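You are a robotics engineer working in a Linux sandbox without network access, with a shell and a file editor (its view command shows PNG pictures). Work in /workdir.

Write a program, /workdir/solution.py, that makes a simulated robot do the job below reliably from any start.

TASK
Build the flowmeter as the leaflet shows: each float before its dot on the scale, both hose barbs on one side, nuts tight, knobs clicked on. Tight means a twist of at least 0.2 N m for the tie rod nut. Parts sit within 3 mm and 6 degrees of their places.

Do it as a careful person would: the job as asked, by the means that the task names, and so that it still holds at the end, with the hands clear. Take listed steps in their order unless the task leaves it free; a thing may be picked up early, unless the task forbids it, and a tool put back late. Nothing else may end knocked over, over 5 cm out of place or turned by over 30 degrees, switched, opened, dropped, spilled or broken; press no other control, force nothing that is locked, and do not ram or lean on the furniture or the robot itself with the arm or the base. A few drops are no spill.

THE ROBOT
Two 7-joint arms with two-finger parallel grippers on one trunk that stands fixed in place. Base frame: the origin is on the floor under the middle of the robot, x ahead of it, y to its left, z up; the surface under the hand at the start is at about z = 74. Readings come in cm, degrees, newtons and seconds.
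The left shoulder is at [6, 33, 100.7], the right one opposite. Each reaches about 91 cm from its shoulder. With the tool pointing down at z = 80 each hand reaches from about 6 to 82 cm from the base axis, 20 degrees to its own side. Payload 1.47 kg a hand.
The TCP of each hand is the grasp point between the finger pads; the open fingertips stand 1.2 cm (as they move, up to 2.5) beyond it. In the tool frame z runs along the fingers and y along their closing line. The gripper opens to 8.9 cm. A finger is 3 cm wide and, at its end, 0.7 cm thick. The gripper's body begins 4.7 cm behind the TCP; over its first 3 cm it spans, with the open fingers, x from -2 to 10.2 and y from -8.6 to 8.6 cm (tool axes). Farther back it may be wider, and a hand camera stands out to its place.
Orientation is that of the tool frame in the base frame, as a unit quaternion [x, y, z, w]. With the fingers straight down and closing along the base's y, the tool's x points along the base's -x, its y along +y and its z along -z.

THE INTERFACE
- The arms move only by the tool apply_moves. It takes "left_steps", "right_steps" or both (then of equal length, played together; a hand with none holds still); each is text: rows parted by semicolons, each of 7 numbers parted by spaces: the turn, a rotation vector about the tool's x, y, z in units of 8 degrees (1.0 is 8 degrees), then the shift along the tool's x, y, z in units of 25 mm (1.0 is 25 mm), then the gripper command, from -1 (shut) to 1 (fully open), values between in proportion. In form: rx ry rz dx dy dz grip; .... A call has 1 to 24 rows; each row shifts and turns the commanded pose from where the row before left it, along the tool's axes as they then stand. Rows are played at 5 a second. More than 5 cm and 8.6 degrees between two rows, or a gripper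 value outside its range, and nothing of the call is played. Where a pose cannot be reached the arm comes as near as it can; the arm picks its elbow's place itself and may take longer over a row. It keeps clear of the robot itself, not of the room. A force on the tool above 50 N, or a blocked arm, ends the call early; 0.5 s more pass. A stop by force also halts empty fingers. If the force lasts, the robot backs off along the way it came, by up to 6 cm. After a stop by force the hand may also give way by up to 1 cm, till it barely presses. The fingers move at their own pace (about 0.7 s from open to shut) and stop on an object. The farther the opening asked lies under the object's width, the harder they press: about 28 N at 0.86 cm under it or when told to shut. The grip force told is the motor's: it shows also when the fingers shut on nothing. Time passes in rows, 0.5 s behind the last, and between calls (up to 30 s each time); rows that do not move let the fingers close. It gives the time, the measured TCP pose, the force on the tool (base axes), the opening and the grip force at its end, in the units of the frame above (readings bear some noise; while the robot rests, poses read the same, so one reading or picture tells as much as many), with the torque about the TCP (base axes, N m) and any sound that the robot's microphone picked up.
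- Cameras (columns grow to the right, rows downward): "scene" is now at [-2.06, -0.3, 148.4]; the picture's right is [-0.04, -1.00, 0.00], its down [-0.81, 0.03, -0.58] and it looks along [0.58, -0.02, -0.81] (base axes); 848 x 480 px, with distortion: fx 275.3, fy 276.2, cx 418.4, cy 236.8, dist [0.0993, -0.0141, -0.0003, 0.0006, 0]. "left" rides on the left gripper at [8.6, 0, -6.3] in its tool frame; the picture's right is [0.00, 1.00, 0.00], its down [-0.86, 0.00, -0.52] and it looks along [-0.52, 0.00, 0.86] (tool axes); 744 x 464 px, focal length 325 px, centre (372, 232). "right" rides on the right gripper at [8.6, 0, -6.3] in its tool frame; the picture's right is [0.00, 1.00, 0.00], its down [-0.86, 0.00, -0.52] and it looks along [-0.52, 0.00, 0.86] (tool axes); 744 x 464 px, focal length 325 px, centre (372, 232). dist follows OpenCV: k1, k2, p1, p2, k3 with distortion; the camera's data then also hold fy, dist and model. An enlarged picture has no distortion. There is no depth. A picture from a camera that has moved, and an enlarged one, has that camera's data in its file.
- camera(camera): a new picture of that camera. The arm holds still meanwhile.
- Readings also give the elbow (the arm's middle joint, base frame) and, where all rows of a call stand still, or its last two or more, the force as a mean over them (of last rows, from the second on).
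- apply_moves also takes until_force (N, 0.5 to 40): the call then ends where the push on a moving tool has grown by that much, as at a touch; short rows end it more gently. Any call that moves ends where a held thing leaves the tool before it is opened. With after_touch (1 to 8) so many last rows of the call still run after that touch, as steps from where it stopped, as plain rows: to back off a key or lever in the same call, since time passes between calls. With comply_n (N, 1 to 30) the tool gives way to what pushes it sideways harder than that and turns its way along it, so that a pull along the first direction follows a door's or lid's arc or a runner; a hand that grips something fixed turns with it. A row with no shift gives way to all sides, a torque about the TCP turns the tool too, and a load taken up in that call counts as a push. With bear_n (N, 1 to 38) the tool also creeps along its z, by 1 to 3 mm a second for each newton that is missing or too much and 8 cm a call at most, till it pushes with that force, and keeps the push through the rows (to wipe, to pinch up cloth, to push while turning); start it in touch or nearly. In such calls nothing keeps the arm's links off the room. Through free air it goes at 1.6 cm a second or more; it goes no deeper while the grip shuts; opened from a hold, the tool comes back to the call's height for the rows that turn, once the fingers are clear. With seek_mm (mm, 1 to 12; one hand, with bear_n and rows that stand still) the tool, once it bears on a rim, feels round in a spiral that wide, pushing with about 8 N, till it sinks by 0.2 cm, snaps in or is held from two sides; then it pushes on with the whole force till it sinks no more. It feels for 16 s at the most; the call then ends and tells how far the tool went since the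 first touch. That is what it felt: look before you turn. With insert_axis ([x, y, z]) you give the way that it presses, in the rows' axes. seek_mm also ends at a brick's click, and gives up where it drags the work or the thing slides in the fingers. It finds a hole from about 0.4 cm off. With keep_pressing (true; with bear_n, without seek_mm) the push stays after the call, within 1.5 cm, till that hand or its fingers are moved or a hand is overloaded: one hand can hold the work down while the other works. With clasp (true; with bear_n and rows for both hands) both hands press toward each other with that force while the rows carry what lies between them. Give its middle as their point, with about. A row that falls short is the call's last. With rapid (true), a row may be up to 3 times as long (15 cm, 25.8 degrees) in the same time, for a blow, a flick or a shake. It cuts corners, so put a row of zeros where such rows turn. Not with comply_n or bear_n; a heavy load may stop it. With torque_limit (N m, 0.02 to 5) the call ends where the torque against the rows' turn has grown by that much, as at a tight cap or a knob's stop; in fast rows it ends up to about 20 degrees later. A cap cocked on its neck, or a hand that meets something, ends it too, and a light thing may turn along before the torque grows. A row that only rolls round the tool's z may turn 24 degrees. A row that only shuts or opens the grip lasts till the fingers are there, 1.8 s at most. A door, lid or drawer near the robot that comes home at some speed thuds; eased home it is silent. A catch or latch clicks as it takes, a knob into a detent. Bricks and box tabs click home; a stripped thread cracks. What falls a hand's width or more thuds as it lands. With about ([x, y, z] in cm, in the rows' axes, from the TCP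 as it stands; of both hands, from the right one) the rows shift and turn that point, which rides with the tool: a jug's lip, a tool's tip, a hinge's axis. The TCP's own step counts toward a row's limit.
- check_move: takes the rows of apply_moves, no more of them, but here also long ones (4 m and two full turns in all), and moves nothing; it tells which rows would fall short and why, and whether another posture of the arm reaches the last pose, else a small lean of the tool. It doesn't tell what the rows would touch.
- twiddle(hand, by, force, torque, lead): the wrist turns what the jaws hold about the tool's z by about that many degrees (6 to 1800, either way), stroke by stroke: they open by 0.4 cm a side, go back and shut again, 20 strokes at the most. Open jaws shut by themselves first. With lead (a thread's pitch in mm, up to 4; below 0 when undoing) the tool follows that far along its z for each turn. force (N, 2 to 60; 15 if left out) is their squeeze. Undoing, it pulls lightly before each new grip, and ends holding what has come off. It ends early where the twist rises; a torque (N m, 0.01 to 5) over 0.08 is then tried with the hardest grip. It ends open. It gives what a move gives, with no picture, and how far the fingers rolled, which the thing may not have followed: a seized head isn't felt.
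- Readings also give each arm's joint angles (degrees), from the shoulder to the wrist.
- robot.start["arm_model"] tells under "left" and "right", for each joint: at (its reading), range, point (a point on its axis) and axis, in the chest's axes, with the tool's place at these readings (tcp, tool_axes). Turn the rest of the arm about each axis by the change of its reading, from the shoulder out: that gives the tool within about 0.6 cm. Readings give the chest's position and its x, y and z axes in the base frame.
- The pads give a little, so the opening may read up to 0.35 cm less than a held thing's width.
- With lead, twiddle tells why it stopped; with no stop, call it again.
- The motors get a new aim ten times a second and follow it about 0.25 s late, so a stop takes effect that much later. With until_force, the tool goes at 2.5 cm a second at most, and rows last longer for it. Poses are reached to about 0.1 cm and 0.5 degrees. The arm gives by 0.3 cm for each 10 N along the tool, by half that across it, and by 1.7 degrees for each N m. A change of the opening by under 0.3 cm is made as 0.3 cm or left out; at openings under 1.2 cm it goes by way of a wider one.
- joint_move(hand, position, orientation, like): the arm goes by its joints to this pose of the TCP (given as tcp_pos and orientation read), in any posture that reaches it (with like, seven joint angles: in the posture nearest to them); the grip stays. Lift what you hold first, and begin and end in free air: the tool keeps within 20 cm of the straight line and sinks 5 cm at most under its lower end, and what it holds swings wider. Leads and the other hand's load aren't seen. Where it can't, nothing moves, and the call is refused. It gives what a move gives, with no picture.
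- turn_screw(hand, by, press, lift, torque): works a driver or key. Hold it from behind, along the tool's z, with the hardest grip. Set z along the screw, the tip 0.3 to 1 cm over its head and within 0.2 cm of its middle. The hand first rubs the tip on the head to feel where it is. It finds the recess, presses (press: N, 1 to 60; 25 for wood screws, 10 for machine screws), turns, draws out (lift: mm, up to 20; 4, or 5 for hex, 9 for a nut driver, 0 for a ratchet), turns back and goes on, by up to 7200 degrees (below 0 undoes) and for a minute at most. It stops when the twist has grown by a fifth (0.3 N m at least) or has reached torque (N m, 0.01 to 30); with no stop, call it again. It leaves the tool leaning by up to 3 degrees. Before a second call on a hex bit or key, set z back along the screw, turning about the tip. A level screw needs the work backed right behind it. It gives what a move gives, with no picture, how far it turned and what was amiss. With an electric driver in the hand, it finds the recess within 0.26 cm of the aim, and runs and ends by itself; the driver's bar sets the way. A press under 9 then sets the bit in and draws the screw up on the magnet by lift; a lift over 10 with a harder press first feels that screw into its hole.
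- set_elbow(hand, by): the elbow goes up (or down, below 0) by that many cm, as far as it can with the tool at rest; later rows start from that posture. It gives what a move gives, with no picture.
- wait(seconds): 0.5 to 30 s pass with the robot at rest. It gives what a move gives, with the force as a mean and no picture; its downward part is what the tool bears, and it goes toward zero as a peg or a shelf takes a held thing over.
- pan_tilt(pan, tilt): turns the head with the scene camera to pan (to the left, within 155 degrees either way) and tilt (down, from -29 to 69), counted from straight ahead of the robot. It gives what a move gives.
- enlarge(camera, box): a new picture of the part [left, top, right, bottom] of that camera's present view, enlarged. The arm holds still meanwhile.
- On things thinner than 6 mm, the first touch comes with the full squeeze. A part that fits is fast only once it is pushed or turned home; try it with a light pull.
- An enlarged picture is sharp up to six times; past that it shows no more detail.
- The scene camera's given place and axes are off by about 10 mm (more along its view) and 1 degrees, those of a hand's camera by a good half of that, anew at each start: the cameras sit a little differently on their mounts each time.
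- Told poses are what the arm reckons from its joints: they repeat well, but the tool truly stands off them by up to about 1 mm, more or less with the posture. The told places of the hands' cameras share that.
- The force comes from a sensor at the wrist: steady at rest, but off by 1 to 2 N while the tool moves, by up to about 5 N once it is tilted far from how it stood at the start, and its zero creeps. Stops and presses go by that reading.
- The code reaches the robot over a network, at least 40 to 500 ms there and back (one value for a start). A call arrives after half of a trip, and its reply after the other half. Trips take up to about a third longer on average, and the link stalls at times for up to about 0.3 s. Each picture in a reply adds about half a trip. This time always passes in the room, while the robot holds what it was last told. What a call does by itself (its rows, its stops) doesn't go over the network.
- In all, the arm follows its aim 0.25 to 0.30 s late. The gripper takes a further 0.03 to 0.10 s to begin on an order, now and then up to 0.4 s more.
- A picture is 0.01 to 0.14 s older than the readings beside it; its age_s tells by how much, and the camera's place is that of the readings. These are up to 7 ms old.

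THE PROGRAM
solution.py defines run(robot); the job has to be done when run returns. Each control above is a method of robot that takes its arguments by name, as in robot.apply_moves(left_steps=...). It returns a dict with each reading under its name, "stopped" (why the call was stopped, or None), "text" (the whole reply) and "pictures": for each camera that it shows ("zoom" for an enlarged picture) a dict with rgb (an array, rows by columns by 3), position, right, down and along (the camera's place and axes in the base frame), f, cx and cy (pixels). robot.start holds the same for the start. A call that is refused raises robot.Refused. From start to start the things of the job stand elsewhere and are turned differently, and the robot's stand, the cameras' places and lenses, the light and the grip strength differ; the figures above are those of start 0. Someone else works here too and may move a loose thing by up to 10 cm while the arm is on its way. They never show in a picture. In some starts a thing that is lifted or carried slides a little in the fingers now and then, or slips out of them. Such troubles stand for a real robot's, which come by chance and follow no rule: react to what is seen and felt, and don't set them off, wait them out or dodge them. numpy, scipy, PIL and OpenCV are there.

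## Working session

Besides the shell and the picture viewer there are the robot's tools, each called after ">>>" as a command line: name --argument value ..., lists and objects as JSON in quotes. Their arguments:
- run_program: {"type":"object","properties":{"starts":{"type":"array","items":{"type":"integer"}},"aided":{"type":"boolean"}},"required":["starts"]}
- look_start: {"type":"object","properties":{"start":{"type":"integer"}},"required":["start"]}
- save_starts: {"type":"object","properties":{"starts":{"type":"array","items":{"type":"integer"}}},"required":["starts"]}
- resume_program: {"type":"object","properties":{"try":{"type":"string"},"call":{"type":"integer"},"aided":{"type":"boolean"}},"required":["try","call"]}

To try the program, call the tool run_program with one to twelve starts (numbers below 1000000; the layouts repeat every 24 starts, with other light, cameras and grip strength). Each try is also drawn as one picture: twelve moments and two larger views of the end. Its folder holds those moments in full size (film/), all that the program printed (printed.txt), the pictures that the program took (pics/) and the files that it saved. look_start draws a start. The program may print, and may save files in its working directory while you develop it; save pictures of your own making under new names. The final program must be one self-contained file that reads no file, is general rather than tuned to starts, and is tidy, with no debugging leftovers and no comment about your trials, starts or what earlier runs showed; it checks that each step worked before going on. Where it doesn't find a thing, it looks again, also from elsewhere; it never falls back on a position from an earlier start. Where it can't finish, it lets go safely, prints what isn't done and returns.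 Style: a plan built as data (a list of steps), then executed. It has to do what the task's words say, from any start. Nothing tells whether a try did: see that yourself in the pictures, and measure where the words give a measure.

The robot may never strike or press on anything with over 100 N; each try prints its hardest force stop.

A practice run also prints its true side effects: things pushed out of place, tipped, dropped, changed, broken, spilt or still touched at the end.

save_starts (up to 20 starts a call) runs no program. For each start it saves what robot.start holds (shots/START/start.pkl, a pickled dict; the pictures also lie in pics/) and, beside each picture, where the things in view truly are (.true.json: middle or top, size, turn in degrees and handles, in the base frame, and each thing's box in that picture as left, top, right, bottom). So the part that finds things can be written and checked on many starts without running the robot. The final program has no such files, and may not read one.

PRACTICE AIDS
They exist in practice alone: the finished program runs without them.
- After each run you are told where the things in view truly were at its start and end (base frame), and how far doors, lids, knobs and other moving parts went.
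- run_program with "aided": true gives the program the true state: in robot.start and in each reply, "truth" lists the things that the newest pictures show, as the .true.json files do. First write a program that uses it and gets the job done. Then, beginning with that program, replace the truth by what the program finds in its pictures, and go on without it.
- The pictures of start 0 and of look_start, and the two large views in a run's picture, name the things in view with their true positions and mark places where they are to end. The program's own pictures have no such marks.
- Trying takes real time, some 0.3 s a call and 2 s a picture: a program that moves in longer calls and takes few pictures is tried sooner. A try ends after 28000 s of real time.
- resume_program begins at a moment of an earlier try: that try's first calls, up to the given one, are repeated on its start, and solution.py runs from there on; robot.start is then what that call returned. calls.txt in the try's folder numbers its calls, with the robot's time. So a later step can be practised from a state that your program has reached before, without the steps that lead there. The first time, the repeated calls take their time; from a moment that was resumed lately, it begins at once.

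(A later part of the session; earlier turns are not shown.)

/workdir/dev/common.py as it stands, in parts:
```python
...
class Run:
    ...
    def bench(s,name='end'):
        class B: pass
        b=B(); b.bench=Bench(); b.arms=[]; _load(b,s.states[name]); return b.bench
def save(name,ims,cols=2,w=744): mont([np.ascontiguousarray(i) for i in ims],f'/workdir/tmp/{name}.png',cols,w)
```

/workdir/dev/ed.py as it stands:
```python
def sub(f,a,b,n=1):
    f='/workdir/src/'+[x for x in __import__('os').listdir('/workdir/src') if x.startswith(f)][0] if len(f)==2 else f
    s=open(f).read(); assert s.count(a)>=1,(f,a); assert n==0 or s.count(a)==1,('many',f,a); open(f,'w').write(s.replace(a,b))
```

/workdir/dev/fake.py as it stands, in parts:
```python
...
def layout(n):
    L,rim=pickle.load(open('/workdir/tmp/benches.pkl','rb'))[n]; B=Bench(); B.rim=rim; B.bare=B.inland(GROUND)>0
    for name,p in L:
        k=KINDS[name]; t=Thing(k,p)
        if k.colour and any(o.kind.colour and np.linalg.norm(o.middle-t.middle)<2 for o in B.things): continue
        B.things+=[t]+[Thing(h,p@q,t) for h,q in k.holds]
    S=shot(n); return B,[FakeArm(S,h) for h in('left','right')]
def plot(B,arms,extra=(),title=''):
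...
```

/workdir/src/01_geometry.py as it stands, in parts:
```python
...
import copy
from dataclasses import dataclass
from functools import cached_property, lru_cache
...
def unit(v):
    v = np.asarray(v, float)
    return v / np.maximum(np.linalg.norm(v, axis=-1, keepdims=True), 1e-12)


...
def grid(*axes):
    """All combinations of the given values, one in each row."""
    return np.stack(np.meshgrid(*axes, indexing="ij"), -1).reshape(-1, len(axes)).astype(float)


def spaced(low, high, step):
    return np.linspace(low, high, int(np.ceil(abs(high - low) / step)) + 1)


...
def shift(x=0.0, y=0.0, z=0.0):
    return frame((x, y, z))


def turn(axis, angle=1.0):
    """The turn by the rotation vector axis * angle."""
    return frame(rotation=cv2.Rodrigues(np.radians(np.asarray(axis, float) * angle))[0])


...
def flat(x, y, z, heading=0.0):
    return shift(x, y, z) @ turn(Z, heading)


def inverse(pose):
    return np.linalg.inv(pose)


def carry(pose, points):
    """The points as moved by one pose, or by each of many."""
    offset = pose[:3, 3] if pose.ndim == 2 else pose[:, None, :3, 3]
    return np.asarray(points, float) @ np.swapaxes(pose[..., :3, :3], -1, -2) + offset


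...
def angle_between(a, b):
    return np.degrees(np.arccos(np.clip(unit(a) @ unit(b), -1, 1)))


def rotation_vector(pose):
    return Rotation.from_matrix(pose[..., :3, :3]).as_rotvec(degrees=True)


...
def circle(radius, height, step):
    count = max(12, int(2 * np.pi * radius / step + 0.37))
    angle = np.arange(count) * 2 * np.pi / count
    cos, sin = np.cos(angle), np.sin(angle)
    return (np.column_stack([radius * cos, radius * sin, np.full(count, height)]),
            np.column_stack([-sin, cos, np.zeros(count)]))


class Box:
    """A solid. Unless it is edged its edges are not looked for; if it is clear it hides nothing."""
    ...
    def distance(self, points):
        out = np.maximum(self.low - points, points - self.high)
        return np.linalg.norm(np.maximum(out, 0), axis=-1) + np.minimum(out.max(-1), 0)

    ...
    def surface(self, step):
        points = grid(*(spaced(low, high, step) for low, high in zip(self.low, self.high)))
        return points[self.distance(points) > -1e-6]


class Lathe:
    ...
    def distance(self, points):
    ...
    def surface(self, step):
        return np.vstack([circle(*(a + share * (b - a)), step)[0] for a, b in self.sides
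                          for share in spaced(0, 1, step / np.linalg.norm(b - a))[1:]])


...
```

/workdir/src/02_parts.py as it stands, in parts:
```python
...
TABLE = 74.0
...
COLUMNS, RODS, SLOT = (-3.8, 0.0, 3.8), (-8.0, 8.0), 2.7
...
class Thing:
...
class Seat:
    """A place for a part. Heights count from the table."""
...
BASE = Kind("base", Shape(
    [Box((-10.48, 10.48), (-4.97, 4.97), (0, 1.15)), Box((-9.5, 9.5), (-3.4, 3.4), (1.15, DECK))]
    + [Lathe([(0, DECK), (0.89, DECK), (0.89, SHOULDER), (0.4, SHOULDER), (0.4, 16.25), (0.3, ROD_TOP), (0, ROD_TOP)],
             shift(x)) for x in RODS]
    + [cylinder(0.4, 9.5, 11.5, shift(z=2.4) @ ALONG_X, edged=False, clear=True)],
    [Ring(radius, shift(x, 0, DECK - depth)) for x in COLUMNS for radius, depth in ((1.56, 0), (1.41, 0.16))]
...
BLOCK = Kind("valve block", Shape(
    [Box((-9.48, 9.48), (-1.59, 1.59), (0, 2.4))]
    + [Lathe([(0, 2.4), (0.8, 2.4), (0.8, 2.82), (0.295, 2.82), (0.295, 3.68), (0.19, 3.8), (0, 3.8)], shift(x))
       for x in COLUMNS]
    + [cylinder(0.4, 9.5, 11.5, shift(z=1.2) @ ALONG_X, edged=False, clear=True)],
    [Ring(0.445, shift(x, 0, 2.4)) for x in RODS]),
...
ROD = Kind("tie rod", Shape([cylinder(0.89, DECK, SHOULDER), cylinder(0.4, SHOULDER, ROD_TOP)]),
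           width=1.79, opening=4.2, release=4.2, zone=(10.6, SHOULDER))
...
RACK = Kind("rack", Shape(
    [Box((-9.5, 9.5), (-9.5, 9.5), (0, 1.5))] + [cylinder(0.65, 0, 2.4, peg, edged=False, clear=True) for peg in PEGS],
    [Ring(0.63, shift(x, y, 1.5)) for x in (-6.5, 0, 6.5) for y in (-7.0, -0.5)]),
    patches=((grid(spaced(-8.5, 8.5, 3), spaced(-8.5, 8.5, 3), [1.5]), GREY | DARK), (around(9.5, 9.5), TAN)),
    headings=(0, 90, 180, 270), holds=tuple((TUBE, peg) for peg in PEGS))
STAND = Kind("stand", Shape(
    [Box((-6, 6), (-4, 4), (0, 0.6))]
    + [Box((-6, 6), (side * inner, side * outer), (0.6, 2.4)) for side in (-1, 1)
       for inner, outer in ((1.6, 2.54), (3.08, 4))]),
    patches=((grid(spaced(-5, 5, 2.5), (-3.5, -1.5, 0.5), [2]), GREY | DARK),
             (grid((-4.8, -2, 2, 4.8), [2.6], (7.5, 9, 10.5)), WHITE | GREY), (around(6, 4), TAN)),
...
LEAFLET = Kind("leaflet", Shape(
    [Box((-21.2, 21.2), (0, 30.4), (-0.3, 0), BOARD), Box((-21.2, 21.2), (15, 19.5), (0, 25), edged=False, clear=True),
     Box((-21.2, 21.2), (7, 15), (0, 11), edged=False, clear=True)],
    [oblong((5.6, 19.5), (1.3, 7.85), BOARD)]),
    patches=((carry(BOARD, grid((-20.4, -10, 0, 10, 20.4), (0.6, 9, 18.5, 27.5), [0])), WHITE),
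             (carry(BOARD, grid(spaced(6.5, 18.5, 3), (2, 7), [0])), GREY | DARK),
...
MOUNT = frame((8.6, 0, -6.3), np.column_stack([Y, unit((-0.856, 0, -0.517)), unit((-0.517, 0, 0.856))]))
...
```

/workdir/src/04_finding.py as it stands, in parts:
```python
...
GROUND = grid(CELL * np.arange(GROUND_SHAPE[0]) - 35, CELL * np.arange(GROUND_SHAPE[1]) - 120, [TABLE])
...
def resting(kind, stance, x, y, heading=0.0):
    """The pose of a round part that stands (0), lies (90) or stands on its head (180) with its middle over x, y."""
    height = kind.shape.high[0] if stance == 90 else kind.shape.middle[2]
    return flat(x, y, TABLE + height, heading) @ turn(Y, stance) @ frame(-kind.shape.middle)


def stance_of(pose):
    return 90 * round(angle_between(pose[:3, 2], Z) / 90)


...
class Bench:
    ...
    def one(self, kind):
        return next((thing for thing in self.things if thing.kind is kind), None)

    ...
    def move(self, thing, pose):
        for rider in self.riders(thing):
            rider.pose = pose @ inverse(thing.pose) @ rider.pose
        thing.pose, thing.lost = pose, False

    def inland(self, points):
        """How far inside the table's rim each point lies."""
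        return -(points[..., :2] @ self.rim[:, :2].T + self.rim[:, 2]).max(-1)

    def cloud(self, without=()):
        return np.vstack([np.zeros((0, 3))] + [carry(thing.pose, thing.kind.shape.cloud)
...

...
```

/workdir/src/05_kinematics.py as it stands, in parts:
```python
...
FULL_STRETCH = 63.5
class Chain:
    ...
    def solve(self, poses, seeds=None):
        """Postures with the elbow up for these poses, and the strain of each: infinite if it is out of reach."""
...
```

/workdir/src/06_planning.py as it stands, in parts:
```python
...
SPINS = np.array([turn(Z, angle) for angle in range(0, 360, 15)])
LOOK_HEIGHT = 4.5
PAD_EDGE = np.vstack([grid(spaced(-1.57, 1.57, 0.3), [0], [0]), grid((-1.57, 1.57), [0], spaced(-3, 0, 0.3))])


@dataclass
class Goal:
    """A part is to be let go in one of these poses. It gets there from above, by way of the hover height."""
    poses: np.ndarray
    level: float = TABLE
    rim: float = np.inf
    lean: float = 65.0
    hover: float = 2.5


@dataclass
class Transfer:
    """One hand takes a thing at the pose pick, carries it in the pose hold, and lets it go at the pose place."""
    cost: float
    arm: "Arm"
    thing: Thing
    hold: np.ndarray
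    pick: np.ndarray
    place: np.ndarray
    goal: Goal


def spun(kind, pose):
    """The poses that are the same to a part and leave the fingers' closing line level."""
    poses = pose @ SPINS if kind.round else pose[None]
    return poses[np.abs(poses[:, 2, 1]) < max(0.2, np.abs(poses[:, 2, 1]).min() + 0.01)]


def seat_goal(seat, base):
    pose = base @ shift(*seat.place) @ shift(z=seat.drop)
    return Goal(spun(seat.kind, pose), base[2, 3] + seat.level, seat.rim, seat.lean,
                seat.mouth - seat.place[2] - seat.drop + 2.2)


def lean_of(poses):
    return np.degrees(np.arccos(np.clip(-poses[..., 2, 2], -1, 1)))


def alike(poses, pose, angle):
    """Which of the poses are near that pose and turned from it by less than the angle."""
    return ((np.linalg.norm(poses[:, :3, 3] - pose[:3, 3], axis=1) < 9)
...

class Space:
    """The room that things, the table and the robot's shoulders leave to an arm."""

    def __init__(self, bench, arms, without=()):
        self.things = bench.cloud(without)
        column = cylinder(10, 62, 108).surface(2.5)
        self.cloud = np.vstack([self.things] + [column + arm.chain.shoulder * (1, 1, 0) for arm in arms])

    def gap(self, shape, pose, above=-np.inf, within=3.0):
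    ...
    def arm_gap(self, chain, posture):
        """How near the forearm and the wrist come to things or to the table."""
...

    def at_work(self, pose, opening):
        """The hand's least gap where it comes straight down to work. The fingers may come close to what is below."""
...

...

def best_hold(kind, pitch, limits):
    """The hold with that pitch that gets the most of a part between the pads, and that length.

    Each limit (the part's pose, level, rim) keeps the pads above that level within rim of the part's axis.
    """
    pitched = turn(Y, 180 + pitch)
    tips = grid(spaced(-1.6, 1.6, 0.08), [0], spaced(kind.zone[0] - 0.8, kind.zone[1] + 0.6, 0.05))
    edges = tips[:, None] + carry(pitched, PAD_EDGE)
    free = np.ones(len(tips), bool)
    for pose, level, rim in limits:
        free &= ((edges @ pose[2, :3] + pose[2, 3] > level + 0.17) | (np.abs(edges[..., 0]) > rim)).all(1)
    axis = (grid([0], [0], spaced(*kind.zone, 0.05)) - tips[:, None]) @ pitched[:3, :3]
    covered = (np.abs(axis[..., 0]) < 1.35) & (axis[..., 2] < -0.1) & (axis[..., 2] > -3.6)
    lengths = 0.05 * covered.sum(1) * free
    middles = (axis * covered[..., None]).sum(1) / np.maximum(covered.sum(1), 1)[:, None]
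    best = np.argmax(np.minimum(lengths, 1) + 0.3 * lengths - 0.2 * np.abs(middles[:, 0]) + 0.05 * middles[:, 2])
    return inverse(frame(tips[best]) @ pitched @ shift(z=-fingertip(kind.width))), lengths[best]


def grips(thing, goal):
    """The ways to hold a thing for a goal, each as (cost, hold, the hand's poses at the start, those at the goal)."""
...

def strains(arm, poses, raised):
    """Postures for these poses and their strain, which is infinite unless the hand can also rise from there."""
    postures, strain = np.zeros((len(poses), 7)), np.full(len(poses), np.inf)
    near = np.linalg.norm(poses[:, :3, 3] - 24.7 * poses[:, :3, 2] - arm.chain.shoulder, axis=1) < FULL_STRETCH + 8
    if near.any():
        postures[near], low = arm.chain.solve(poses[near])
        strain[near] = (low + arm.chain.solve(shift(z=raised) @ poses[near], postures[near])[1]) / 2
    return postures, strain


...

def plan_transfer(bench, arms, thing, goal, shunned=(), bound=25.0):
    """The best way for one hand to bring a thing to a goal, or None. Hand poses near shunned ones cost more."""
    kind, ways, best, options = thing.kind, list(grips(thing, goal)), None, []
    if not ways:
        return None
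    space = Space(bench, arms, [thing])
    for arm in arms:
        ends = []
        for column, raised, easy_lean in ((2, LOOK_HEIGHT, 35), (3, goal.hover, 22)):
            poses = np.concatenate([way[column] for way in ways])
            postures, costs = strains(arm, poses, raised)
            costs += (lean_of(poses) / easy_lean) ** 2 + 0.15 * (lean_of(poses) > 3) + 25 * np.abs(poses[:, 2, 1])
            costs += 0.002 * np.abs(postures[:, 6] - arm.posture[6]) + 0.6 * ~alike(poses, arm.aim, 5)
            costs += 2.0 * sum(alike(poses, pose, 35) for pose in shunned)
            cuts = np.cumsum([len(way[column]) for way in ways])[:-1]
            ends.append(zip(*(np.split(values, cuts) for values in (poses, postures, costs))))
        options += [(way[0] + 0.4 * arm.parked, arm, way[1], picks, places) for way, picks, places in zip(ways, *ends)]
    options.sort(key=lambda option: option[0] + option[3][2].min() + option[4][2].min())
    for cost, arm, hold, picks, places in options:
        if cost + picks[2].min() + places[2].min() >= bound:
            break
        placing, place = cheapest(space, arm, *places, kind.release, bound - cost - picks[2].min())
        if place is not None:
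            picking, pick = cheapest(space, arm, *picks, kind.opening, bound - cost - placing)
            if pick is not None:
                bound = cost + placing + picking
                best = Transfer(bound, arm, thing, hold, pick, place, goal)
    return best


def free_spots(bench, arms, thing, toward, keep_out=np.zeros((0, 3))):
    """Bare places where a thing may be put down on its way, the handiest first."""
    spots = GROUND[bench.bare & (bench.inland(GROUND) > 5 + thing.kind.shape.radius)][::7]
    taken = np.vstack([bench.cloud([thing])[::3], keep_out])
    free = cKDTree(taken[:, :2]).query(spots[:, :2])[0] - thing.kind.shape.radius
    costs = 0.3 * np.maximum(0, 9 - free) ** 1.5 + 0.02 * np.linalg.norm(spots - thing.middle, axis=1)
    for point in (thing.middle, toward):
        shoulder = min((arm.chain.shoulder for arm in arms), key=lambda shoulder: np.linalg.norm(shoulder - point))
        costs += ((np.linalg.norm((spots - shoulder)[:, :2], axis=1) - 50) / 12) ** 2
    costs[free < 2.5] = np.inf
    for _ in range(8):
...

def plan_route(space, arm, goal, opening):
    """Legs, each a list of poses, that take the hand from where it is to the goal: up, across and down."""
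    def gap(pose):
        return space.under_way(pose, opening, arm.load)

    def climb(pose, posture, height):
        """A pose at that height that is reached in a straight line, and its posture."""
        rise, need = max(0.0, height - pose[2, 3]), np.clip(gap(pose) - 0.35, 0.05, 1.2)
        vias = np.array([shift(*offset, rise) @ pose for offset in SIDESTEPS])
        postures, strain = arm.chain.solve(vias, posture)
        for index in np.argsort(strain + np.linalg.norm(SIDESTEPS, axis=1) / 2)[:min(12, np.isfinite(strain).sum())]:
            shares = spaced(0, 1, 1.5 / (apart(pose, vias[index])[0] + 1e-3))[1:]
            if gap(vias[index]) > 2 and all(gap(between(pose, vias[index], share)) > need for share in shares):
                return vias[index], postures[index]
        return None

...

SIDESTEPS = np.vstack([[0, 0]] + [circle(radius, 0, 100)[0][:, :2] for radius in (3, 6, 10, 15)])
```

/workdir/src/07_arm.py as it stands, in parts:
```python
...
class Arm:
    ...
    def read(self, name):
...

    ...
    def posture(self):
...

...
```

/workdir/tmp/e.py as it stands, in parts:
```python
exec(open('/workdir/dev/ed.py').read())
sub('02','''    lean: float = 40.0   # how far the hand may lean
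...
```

```bash
cd /workdir && python - <<'EOF'
s=open('src/06_planning.py').read()
head=s[:s.index('@dataclass\nclass Goal')]
space=s[s.index('class Space:'):s.index('def best_hold')]
hold=s[s.index('def best_hold'):s.index('def strains')]
route=s[s.index('def plan_route'):]
route=route[:route.index('\n\nSIDESTEPS')]
head=head.replace("PAD_EDGE =","SIDESTEPS = np.vstack([[0, 0]] + [circle(radius, 0, 100)[0][:, :2] for radius in (3, 6, 10, 15)])\nPAD_EDGE =")
new=head+'''@dataclass
class Goal:
    """A part is to be let go in one of these poses. It comes from above. The other fields are as for a Seat."""
    poses: np.ndarray
    level: float = TABLE
    rim: float = np.inf
    lean: float = 65.0
    firm: bool = True
    push: float = 3.0
    entry: float = 0.4  # how far it goes down after it meets what takes it
    slack: float = 1.0  # how much higher it may come to rest
    seat: Seat = None

    @property
    def hover(self):
        return self.entry + 2.2


@dataclass
class Transfer:
    """One hand takes a thing at the pose pick, carries it in the pose hold, and lets it go at the pose place."""
    cost: float
    arm: "Arm"
    thing: Thing
    hold: np.ndarray
    pick: np.ndarray
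    place: np.ndarray
    goal: Goal


def spun(kind, pose):
    """The poses that are the same to a part and leave the fingers' closing line level."""
    poses = pose @ SPINS if kind.round else pose[None]
    return poses[np.abs(poses[:, 2, 1]) < max(0.2, np.abs(poses[:, 2, 1]).min() + 0.01)]


def seat_goal(seat, base):
    entry = seat.mouth - seat.place[2] - seat.drop
    return Goal(spun(seat.kind, base @ shift(*seat.place) @ shift(z=seat.drop)), base[2, 3] + seat.level, seat.rim,
                seat.lean, seat.firm, seat.push, entry, np.clip(0.45 * entry, 0.3, 0.45), seat)


def lean_of(poses):
    return np.degrees(np.arccos(np.clip(-poses[..., 2, 2], -1, 1)))


def alike(poses, pose, angle):
    """Which of the poses are near that pose and turned from it by less than the angle."""
    return ((np.linalg.norm(poses[:, :3, 3] - pose[:3, 3], axis=1) < 9)
            & (np.linalg.norm(rotation_vector(inverse(pose) @ poses), axis=1) < angle))


'''+space.rstrip()+'''

    def sight(self, eye, focus):
        """A cost for things near a line of sight, and for a line that is nearly level."""
        ray, offsets = unit(eye - focus), self.things - focus
        along = offsets @ ray
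        amid = (along > 2.2) & (along < np.linalg.norm(eye - focus))
        miss = np.linalg.norm(offsets[amid] - along[amid, None] * ray, axis=1).min(initial=2.0)
        return (2 - miss) ** 2 + (max(0, angle_between(ray, Z) - 65) / 12) ** 2


@dataclass
class Site:
    """Where a hand is to work: its opening, from how much higher it looks first, at what, and an easy lean."""
    opening: float
    raised: float
    focus: np.ndarray
    easy_lean: float

    @classmethod
    def of_thing(cls, thing):
        return cls(thing.kind.opening, LOOK_HEIGHT, carry(thing.pose, np.mean(thing.kind.zone) * Z), 35)

    @classmethod
    def of_goal(cls, goal, kind):
        return cls(kind.release, goal.hover, goal.poses[0, :3, 3] + goal.entry * Z, 22)

    def rate(self, arm, poses, shunned):
        """Postures for these poses of the hand, and their costs. Poses near shunned ones cost more."""
        postures, costs = np.zeros((len(poses), 7)), np.full(len(poses), np.inf)
        near = np.linalg.norm(carry(poses, [-24.7 * Z])[:, 0] - arm.chain.shoulder, axis=1) < FULL_STRETCH + 8
        if near.any():
            postures[near], low = arm.chain.solve(poses[near])
            costs[near] = (low + arm.chain.solve(shift(z=self.raised) @ poses[near], postures[near])[1]) / 2
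        costs += (lean_of(poses) / self.easy_lean) ** 2 + 0.15 * (lean_of(poses) > 3) + 25 * np.abs(poses[:, 2, 1])
        costs += 0.002 * np.abs(postures[:, 6] - arm.posture[6]) + 0.6 * ~alike(poses, arm.aim, 5)
        return postures, costs + 2.0 * sum(alike(poses, pose, 35) for pose in shunned)

    def cheapest(self, space, arm, poses, postures, costs, bound):
        """The best of these poses once the hand's room and view are counted, as (cost, pose)."""
        best = (bound, None)
        for index in np.argsort(costs):
            if costs[index] >= best[0]:
                break
            gap, eye = space.at_work(poses[index], self.opening), (poses[index] @ MOUNT)[:3, 3] + self.raised * Z
            cost = costs[index] + 2.5 * max(0, 1.2 - gap) ** 2 + space.sight(eye, self.focus) if gap > 0.1 else np.inf
            if cost < best[0] and space.arm_gap(arm.chain, postures[index]) > 1.5:
                best = (cost, poses[index])
        return best


'''+hold+'''def plan_transfer(bench, arms, thing, goal, shunned=(), bound=25.0):
    """The best way for one hand to bring a thing to a goal, or None."""
    ways, best, options = list(grips(thing, goal)), None, []
    if not ways:
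        return None
    space, start, end = Space(bench, arms, [thing]), Site.of_thing(thing), Site.of_goal(goal, thing.kind)
    for arm in arms:
        rated = []
        for site, column in ((start, 2), (end, 3)):
            poses = np.concatenate([way[column] for way in ways])
            cuts = np.cumsum([len(way[column]) for way in ways])[:-1]
            rated.append(zip(*(np.split(values, cuts) for values in (poses, *site.rate(arm, poses, shunned)))))
        options += [(way[0] + 0.4 * arm.parked, arm, way[1], picks, places) for way, picks, places in zip(ways, *rated)]
    options.sort(key=lambda option: option[0] + option[3][2].min() + option[4][2].min())
    for cost, arm, hold, picks, places in options:
        if cost + picks[2].min() + places[2].min() >= bound:
            break
        placing, place = end.cheapest(space, arm, *places, bound - cost - picks[2].min())
        if place is not None:
            picking, pick = start.cheapest(space, arm, *picks, bound - cost - placing)
            if pick is not None:
                bound = cost + placing + picking
                best = Transfer(bound, arm, thing, hold, pick, place, goal)
    return best


def plan_placing(bench, arms, arm, goal, shunned=()):
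    """The best pose in which a hand lets go of its load at a goal, or None."""
    poses, site = goal.poses @ inverse(arm.load.pose), Site.of_goal(goal, arm.load.kind)
    return site.cheapest(Space(bench, arms), arm, poses, *site.rate(arm, poses, shunned), np.inf)[1]


def table_goals(bench, arms, thing, stance, toward, keep_out=np.zeros((0, 3)), drop=0.0):
    """Goals on bare parts of the table where a thing may be put down on its way to a point, the handiest first."""
    kind, spots = thing.kind, GROUND[bench.bare & (bench.inland(GROUND) > 3)][::5]
    headings = range(0, 360 if stance == 90 or not kind.round else 1, 30)
    poses = np.array([resting(kind, stance, 0, 0, heading) for heading in headings])
    spine = carry(poses, grid(spaced(kind.shape.low[0], kind.shape.high[0], 3), [0], [0])) + spots[:, None, None]
    taken = cKDTree(np.vstack([bench.cloud([thing])[::3], keep_out])[:, :2])
    room = np.minimum(taken.query(spine[..., :2])[0] - kind.shape.high[1], bench.inland(spine) - 2).min(-1)
    costs = 0.3 * np.maximum(0, 8 - room.max(1)) ** 1.5 + 0.02 * np.linalg.norm(spots - thing.middle, axis=1)
    for point in (thing.middle, toward):
        shoulder = min((arm.chain.shoulder for arm in arms), key=lambda shoulder: np.linalg.norm(shoulder - point))
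        costs += ((np.linalg.norm((spots - shoulder)[:, :2], axis=1) - 50) / 12) ** 2
    costs[room.max(1) < 2] = np.inf
    for _ in range(8):
        if np.isfinite(costs).any():
            best = np.argmin(costs)
            costs[np.linalg.norm(spots - spots[best], axis=1) < 6] = np.inf
            roomy = shift(*spots[best, :2], drop) @ poses[room[best] >= max(2, min(4, room[best].max() - 1))]
            yield Goal(np.concatenate([spun(kind, pose) for pose in roomy]), firm=not drop)


def plan_detour(bench, arms, thing, goal, shunned=()):
    """A transfer on the table that brings a part nearer to standing upright, or to a handier place."""
    now, was = stance_of(thing.pose), thing.pose
    for stance, drop in [(now - 90, 0.7)] * (now == 180) + [(now, 0.0)] + [(0, 0.7)] * (now == 90):
        options = []
        for halt in table_goals(bench, arms, thing, stance, goal.poses[0, :3, 3], drop=drop):
            for poses in np.array_split(halt.poses, min(6, len(halt.poses)) if stance or not thing.kind.round else 1):
                first = plan_transfer(bench, arms, thing, replace(halt, poses=poses), shunned)
                if first:
                    thing.pose = shift(z=-drop) @ first.place @ first.hold
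                    second = plan_transfer(bench, arms, thing, goal)
                    thing.pose = was
                    options += [(first.cost + second.cost, first)] if second else []
            if options:
                return min(options, key=lambda option: option[0])[1]
    return None


'''+route+'''

# ---------------------------------------------------------------- drawing the base within reach

def tow(rod, bearing, length):
    """How the base moves when the rod at x = rod is drawn along a straight way: the rest follows like a trailer."""
    lag = np.degrees(2 * np.arctan(np.tan(np.radians(bearing / 2)) * np.exp(-length / 12.5)))
    return flat(rod, 0, 0, bearing) @ shift(length * np.sign(rod)) @ turn(Z, -lag) @ shift(-rod)


TOW_WAYS, TOW_LENGTHS = grid(RODS, range(-105, 106, 15)), np.arange(2, 21, 2)
TOWS = np.array([[tow(*way, length) for length in TOW_LENGTHS] for way in TOW_WAYS])
FOOTPRINT = Box((-11, 11), (-5, 5), (-1, 1))


def remoteness(bench, arms, poses):
    """For poses of the base: a cost for its rods, columns and slots being beyond the arms that are to serve them."""
    def beyond(points, reach, source=None):
        serving = [min(arms, key=lambda arm: np.linalg.norm(arm.chain.shoulder - source.middle))] if source else arms
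        away = [np.linalg.norm((carry(poses, points) - arm.chain.shoulder)[..., :2], axis=-1) for arm in serving]
        return (np.maximum(np.min(away, axis=0) - reach, 0) ** 2).sum(-1)

    return (beyond(grid(RODS, [0], [0]), 61) + beyond(grid(COLUMNS, [0], [0]), 72, bench.one(RACK))
            + beyond(grid([0], (-SLOT, SLOT), [0]), 63, bench.one(STAND)))


def plan_tows(bench, arms, base):
    """Courses of one or two tows that are worth making, the best first.

    Each is given as (the first one's rod, its motion, the things in the way, points on the ground that is passed).
    """
    others = [thing for thing in bench.things if thing is not base and not thing.on]
    outlines = [carry(thing.pose, thing.kind.shape.cloud) * (1, 1, 0) + TABLE * Z for thing in others]
    outlines = [np.unique(np.round(points / 1.5), axis=0) * 1.5 for points in outlines]
    points, firsts = np.vstack(outlines), np.cumsum([0] + [len(outline) for outline in outlines[:-1]])
    tolls = np.array([5 if thing.kind.colour else 12 if thing.kind is BLOCK else 1e4 for thing in others])

    def gaps(poses):
        return np.minimum.reduceat(FOOTPRINT.distance(carry(inverse(poses), points)), firsts, axis=-1)

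    margins = np.minimum([10 if thing.kind is LEAFLET else 2.5 for thing in others], gaps(base.pose) - 0.5)

    def onward(pose, swept):
        """The pose after each tow from a pose, the things swept by then, and the cost of it."""
        poses = (pose @ TOWS).reshape(-1, 4, 4)
        hit = np.column_stack([gaps(poses) < margins, bench.inland(carry(poses, corners)).min(1) < 1.5])
        hit = np.logical_or.accumulate(hit.reshape(*TOWS.shape[:2], -1), axis=1).reshape(len(poses), -1)
        swept = swept | hit[:, :-1]
        return poses, swept, remoteness(bench, arms, poses) + swept @ tolls + 1e4 * hit[:, -1]

    corners, efforts = grid((-11, 11), (-5, 5), [0]), 2 + 0.1 * np.tile(TOW_LENGTHS, len(TOW_WAYS))
    courses, worth = [], remoteness(bench, arms, base.pose) - 3
    for first, (pose, swept, cost) in enumerate(zip(*onward(base.pose, False))):
        if swept @ tolls + efforts[first] < worth and cost < 1e4:
            _, both, costs = onward(pose, swept)
            second = np.argmin(costs + efforts)
            courses += [(cost + efforts[first], [first], swept),
                        (costs[second] + efforts[first] + efforts[second], [first, second], both[second])]
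    for cost, tows, swept in sorted(courses, key=lambda course: course[0]):
        if cost < worth:
            passed = [base.pose]
            for way, last in (divmod(index, len(TOW_LENGTHS)) for index in tows):
                passed += list(passed[-1] @ TOWS[way, :last + 1])
            way, last = divmod(tows[0], len(TOW_LENGTHS))
            yield (TOW_WAYS[way, 0], TOWS[way, last], [thing for thing, hit in zip(others, swept) if hit],
                   carry(np.array(passed), FOOTPRINT.surface(2.0) * (1.1, 1.2, 0)).reshape(-1, 3))


def plan_tow_grip(bench, arms, rod, way, shunned=()):
    """The best arm and pose for drawing a rod along a way, or None."""
    space, site, options = Space(bench, arms), Site.of_thing(rod), []
    poses = np.concatenate([begin for _, _, begin, _ in grips(rod, Goal(spun(ROD, rod.pose), lean=50))])
    poses = poses[lean_of(poses) < 50]
    for arm in arms:
        postures, costs = site.rate(arm, poses, shunned)
        costs += site.rate(arm, shift(*way) @ poses, ())[1]
        options.append((*site.cheapest(space, arm, poses, postures, costs, 30.0), arm))
    _, pose, arm = min(options, key=lambda option: option[0])
    return None if pose is None else (arm, pose)
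'''
open('src/06_planning.py','w').write(new)
exec(open('/workdir/dev/ed.py').read())
sub('01','from dataclasses import dataclass','from dataclasses import dataclass, replace')
EOF
cat > dev/t4.py <<'EOF'
exec(open('/workdir/dev/fake.py').read())
def drag(B,arms,ims=None,n=0):
    base=B.one(BASE); out=[]; ex=[(BASE.shape,base.pose,(200,200,200))]
    for _ in range(12):
        r0=remoteness(B,arms,base.pose)
        for k,(x,motion,swept,passed) in enumerate(plan_tows(B,arms,base)):
            rod=Thing(ROD,base.pose@shift(x)); way=carry(base.pose@motion,x*X)-rod.pose[:3,3]
            g=plan_tow_grip(B,arms,rod,way)
            if g or k>10: break
        else: break
        if not g: out.append('NOGRIP'); break
        if swept:
            th=swept[0]; p=next(filter(None,(plan_transfer(B,arms,th,goal) for goal in table_goals(B,arms,th,stance_of(th.pose),base.middle,passed))),None)
            if not p: out.append('NOCLEAR '+th.kind.name); break
            ex.append((th.kind.shape,th.pose,(255,150,255))); th.pose=p.place@p.hold; out.append('clear %s %.1f'%(th.kind.name,p.cost)); continue
        B.move(base,base.pose@motion); out.append('tow %+d %s %s lean %.0f (%.0f->%.0f)'%(x,way[:2].round(),g[0].side,lean_of(g[1]),r0,remoteness(B,arms,base.pose)))
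    if ims is not None and out: ims.append(plot(B,arms,ex,title=str(n)))
    return out
if sys.argv[0].endswith('t4.py'):
    ims=[]
    for n in map(int,sys.argv[1:]):
        B,arms=layout(n); t=time.time(); r=remoteness(B,arms,B.one(BASE).pose); o=drag(B,arms,ims,n); print(n,'%.0f'%r,'%.0fs'%(time.time()-t),o,flush=True)
    save('m',ims,3,600)
EOF
python dev/t4.py $(seq 0 23)
```

```text
0 0 0s []
1 0 0s []
2 103 4s ['tow -8 [-8.  1.] left lean 8 (103->5)']
3 0 0s []
4 351 7s ['clear valve block 1.8', 'tow +8 [-9.  5.] left lean 15 (351->169)', 'tow +8 [-7. -5.] left lean 8 (169->1)']
5 4 0s []
6 0 0s []
7 546 9s ['clear valve block 2.0', 'clear seal cup 1.6', 'tow +8 [-14.  -7.] left lean 8 (546->25)', 'tow -8 [-2.  3.] left lean 15 (25->2)']
8 17 3s ['tow -8 [-2. -0.] left lean 0 (17->11)', 'tow +8 [-6.  1.] right lean 0 (11->1)']
9 29 7s ['clear seal cup 1.7', 'tow +8 [-4. -1.] right lean 8 (29->16)', 'tow +8 [-4.  4.] right lean 0 (16->0)']
10 1 0s []
11 211 5s ['clear valve block 1.7', 'tow -8 [-12.  -7.] left lean 0 (211->0)']
12 182 9s ['clear valve block 1.7', 'clear float stop 1.7', 'tow +8 [-4. -1.] left lean 0 (182->151)', 'tow -8 [-16.   1.] left lean 23 (151->0)']
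13 49 3s ['tow +8 [-8.  2.] right lean 8 (49->0)']
14 310 6s ['clear blue float 1.6', 'tow +8 [3. 3.] right lean 38 (310->527)', 'tow -8 [-15. -10.] right lean 8 (527->2)']
15 0 0s []
16 0 0s []
17 0 0s []
18 15 2s ['tow +8 [-4. -0.] left lean 8 (15->0)']
19 0 0s []
20 0 0s []
21 1566 13s ['clear valve block 1.7', 'clear seal cup 1.6', 'clear seal cup 1.6', 'clear float stop 1.7', 'tow -8 [-20.  -4.] left lean 30 (1566->236)', 'tow -8 [  1. -18.] right lean 0 (236->61)', 'tow +8 [-10.   6.] right lean 23 (61->0)']
22 214 9s ['clear knob 1.6', 'clear seal cup 1.6', 'tow -8 [-3. -2.] right lean 0 (214->131)', 'tow -8 [ -5. -19.] right lean 8 (131->0)']
23 0 0s []
```

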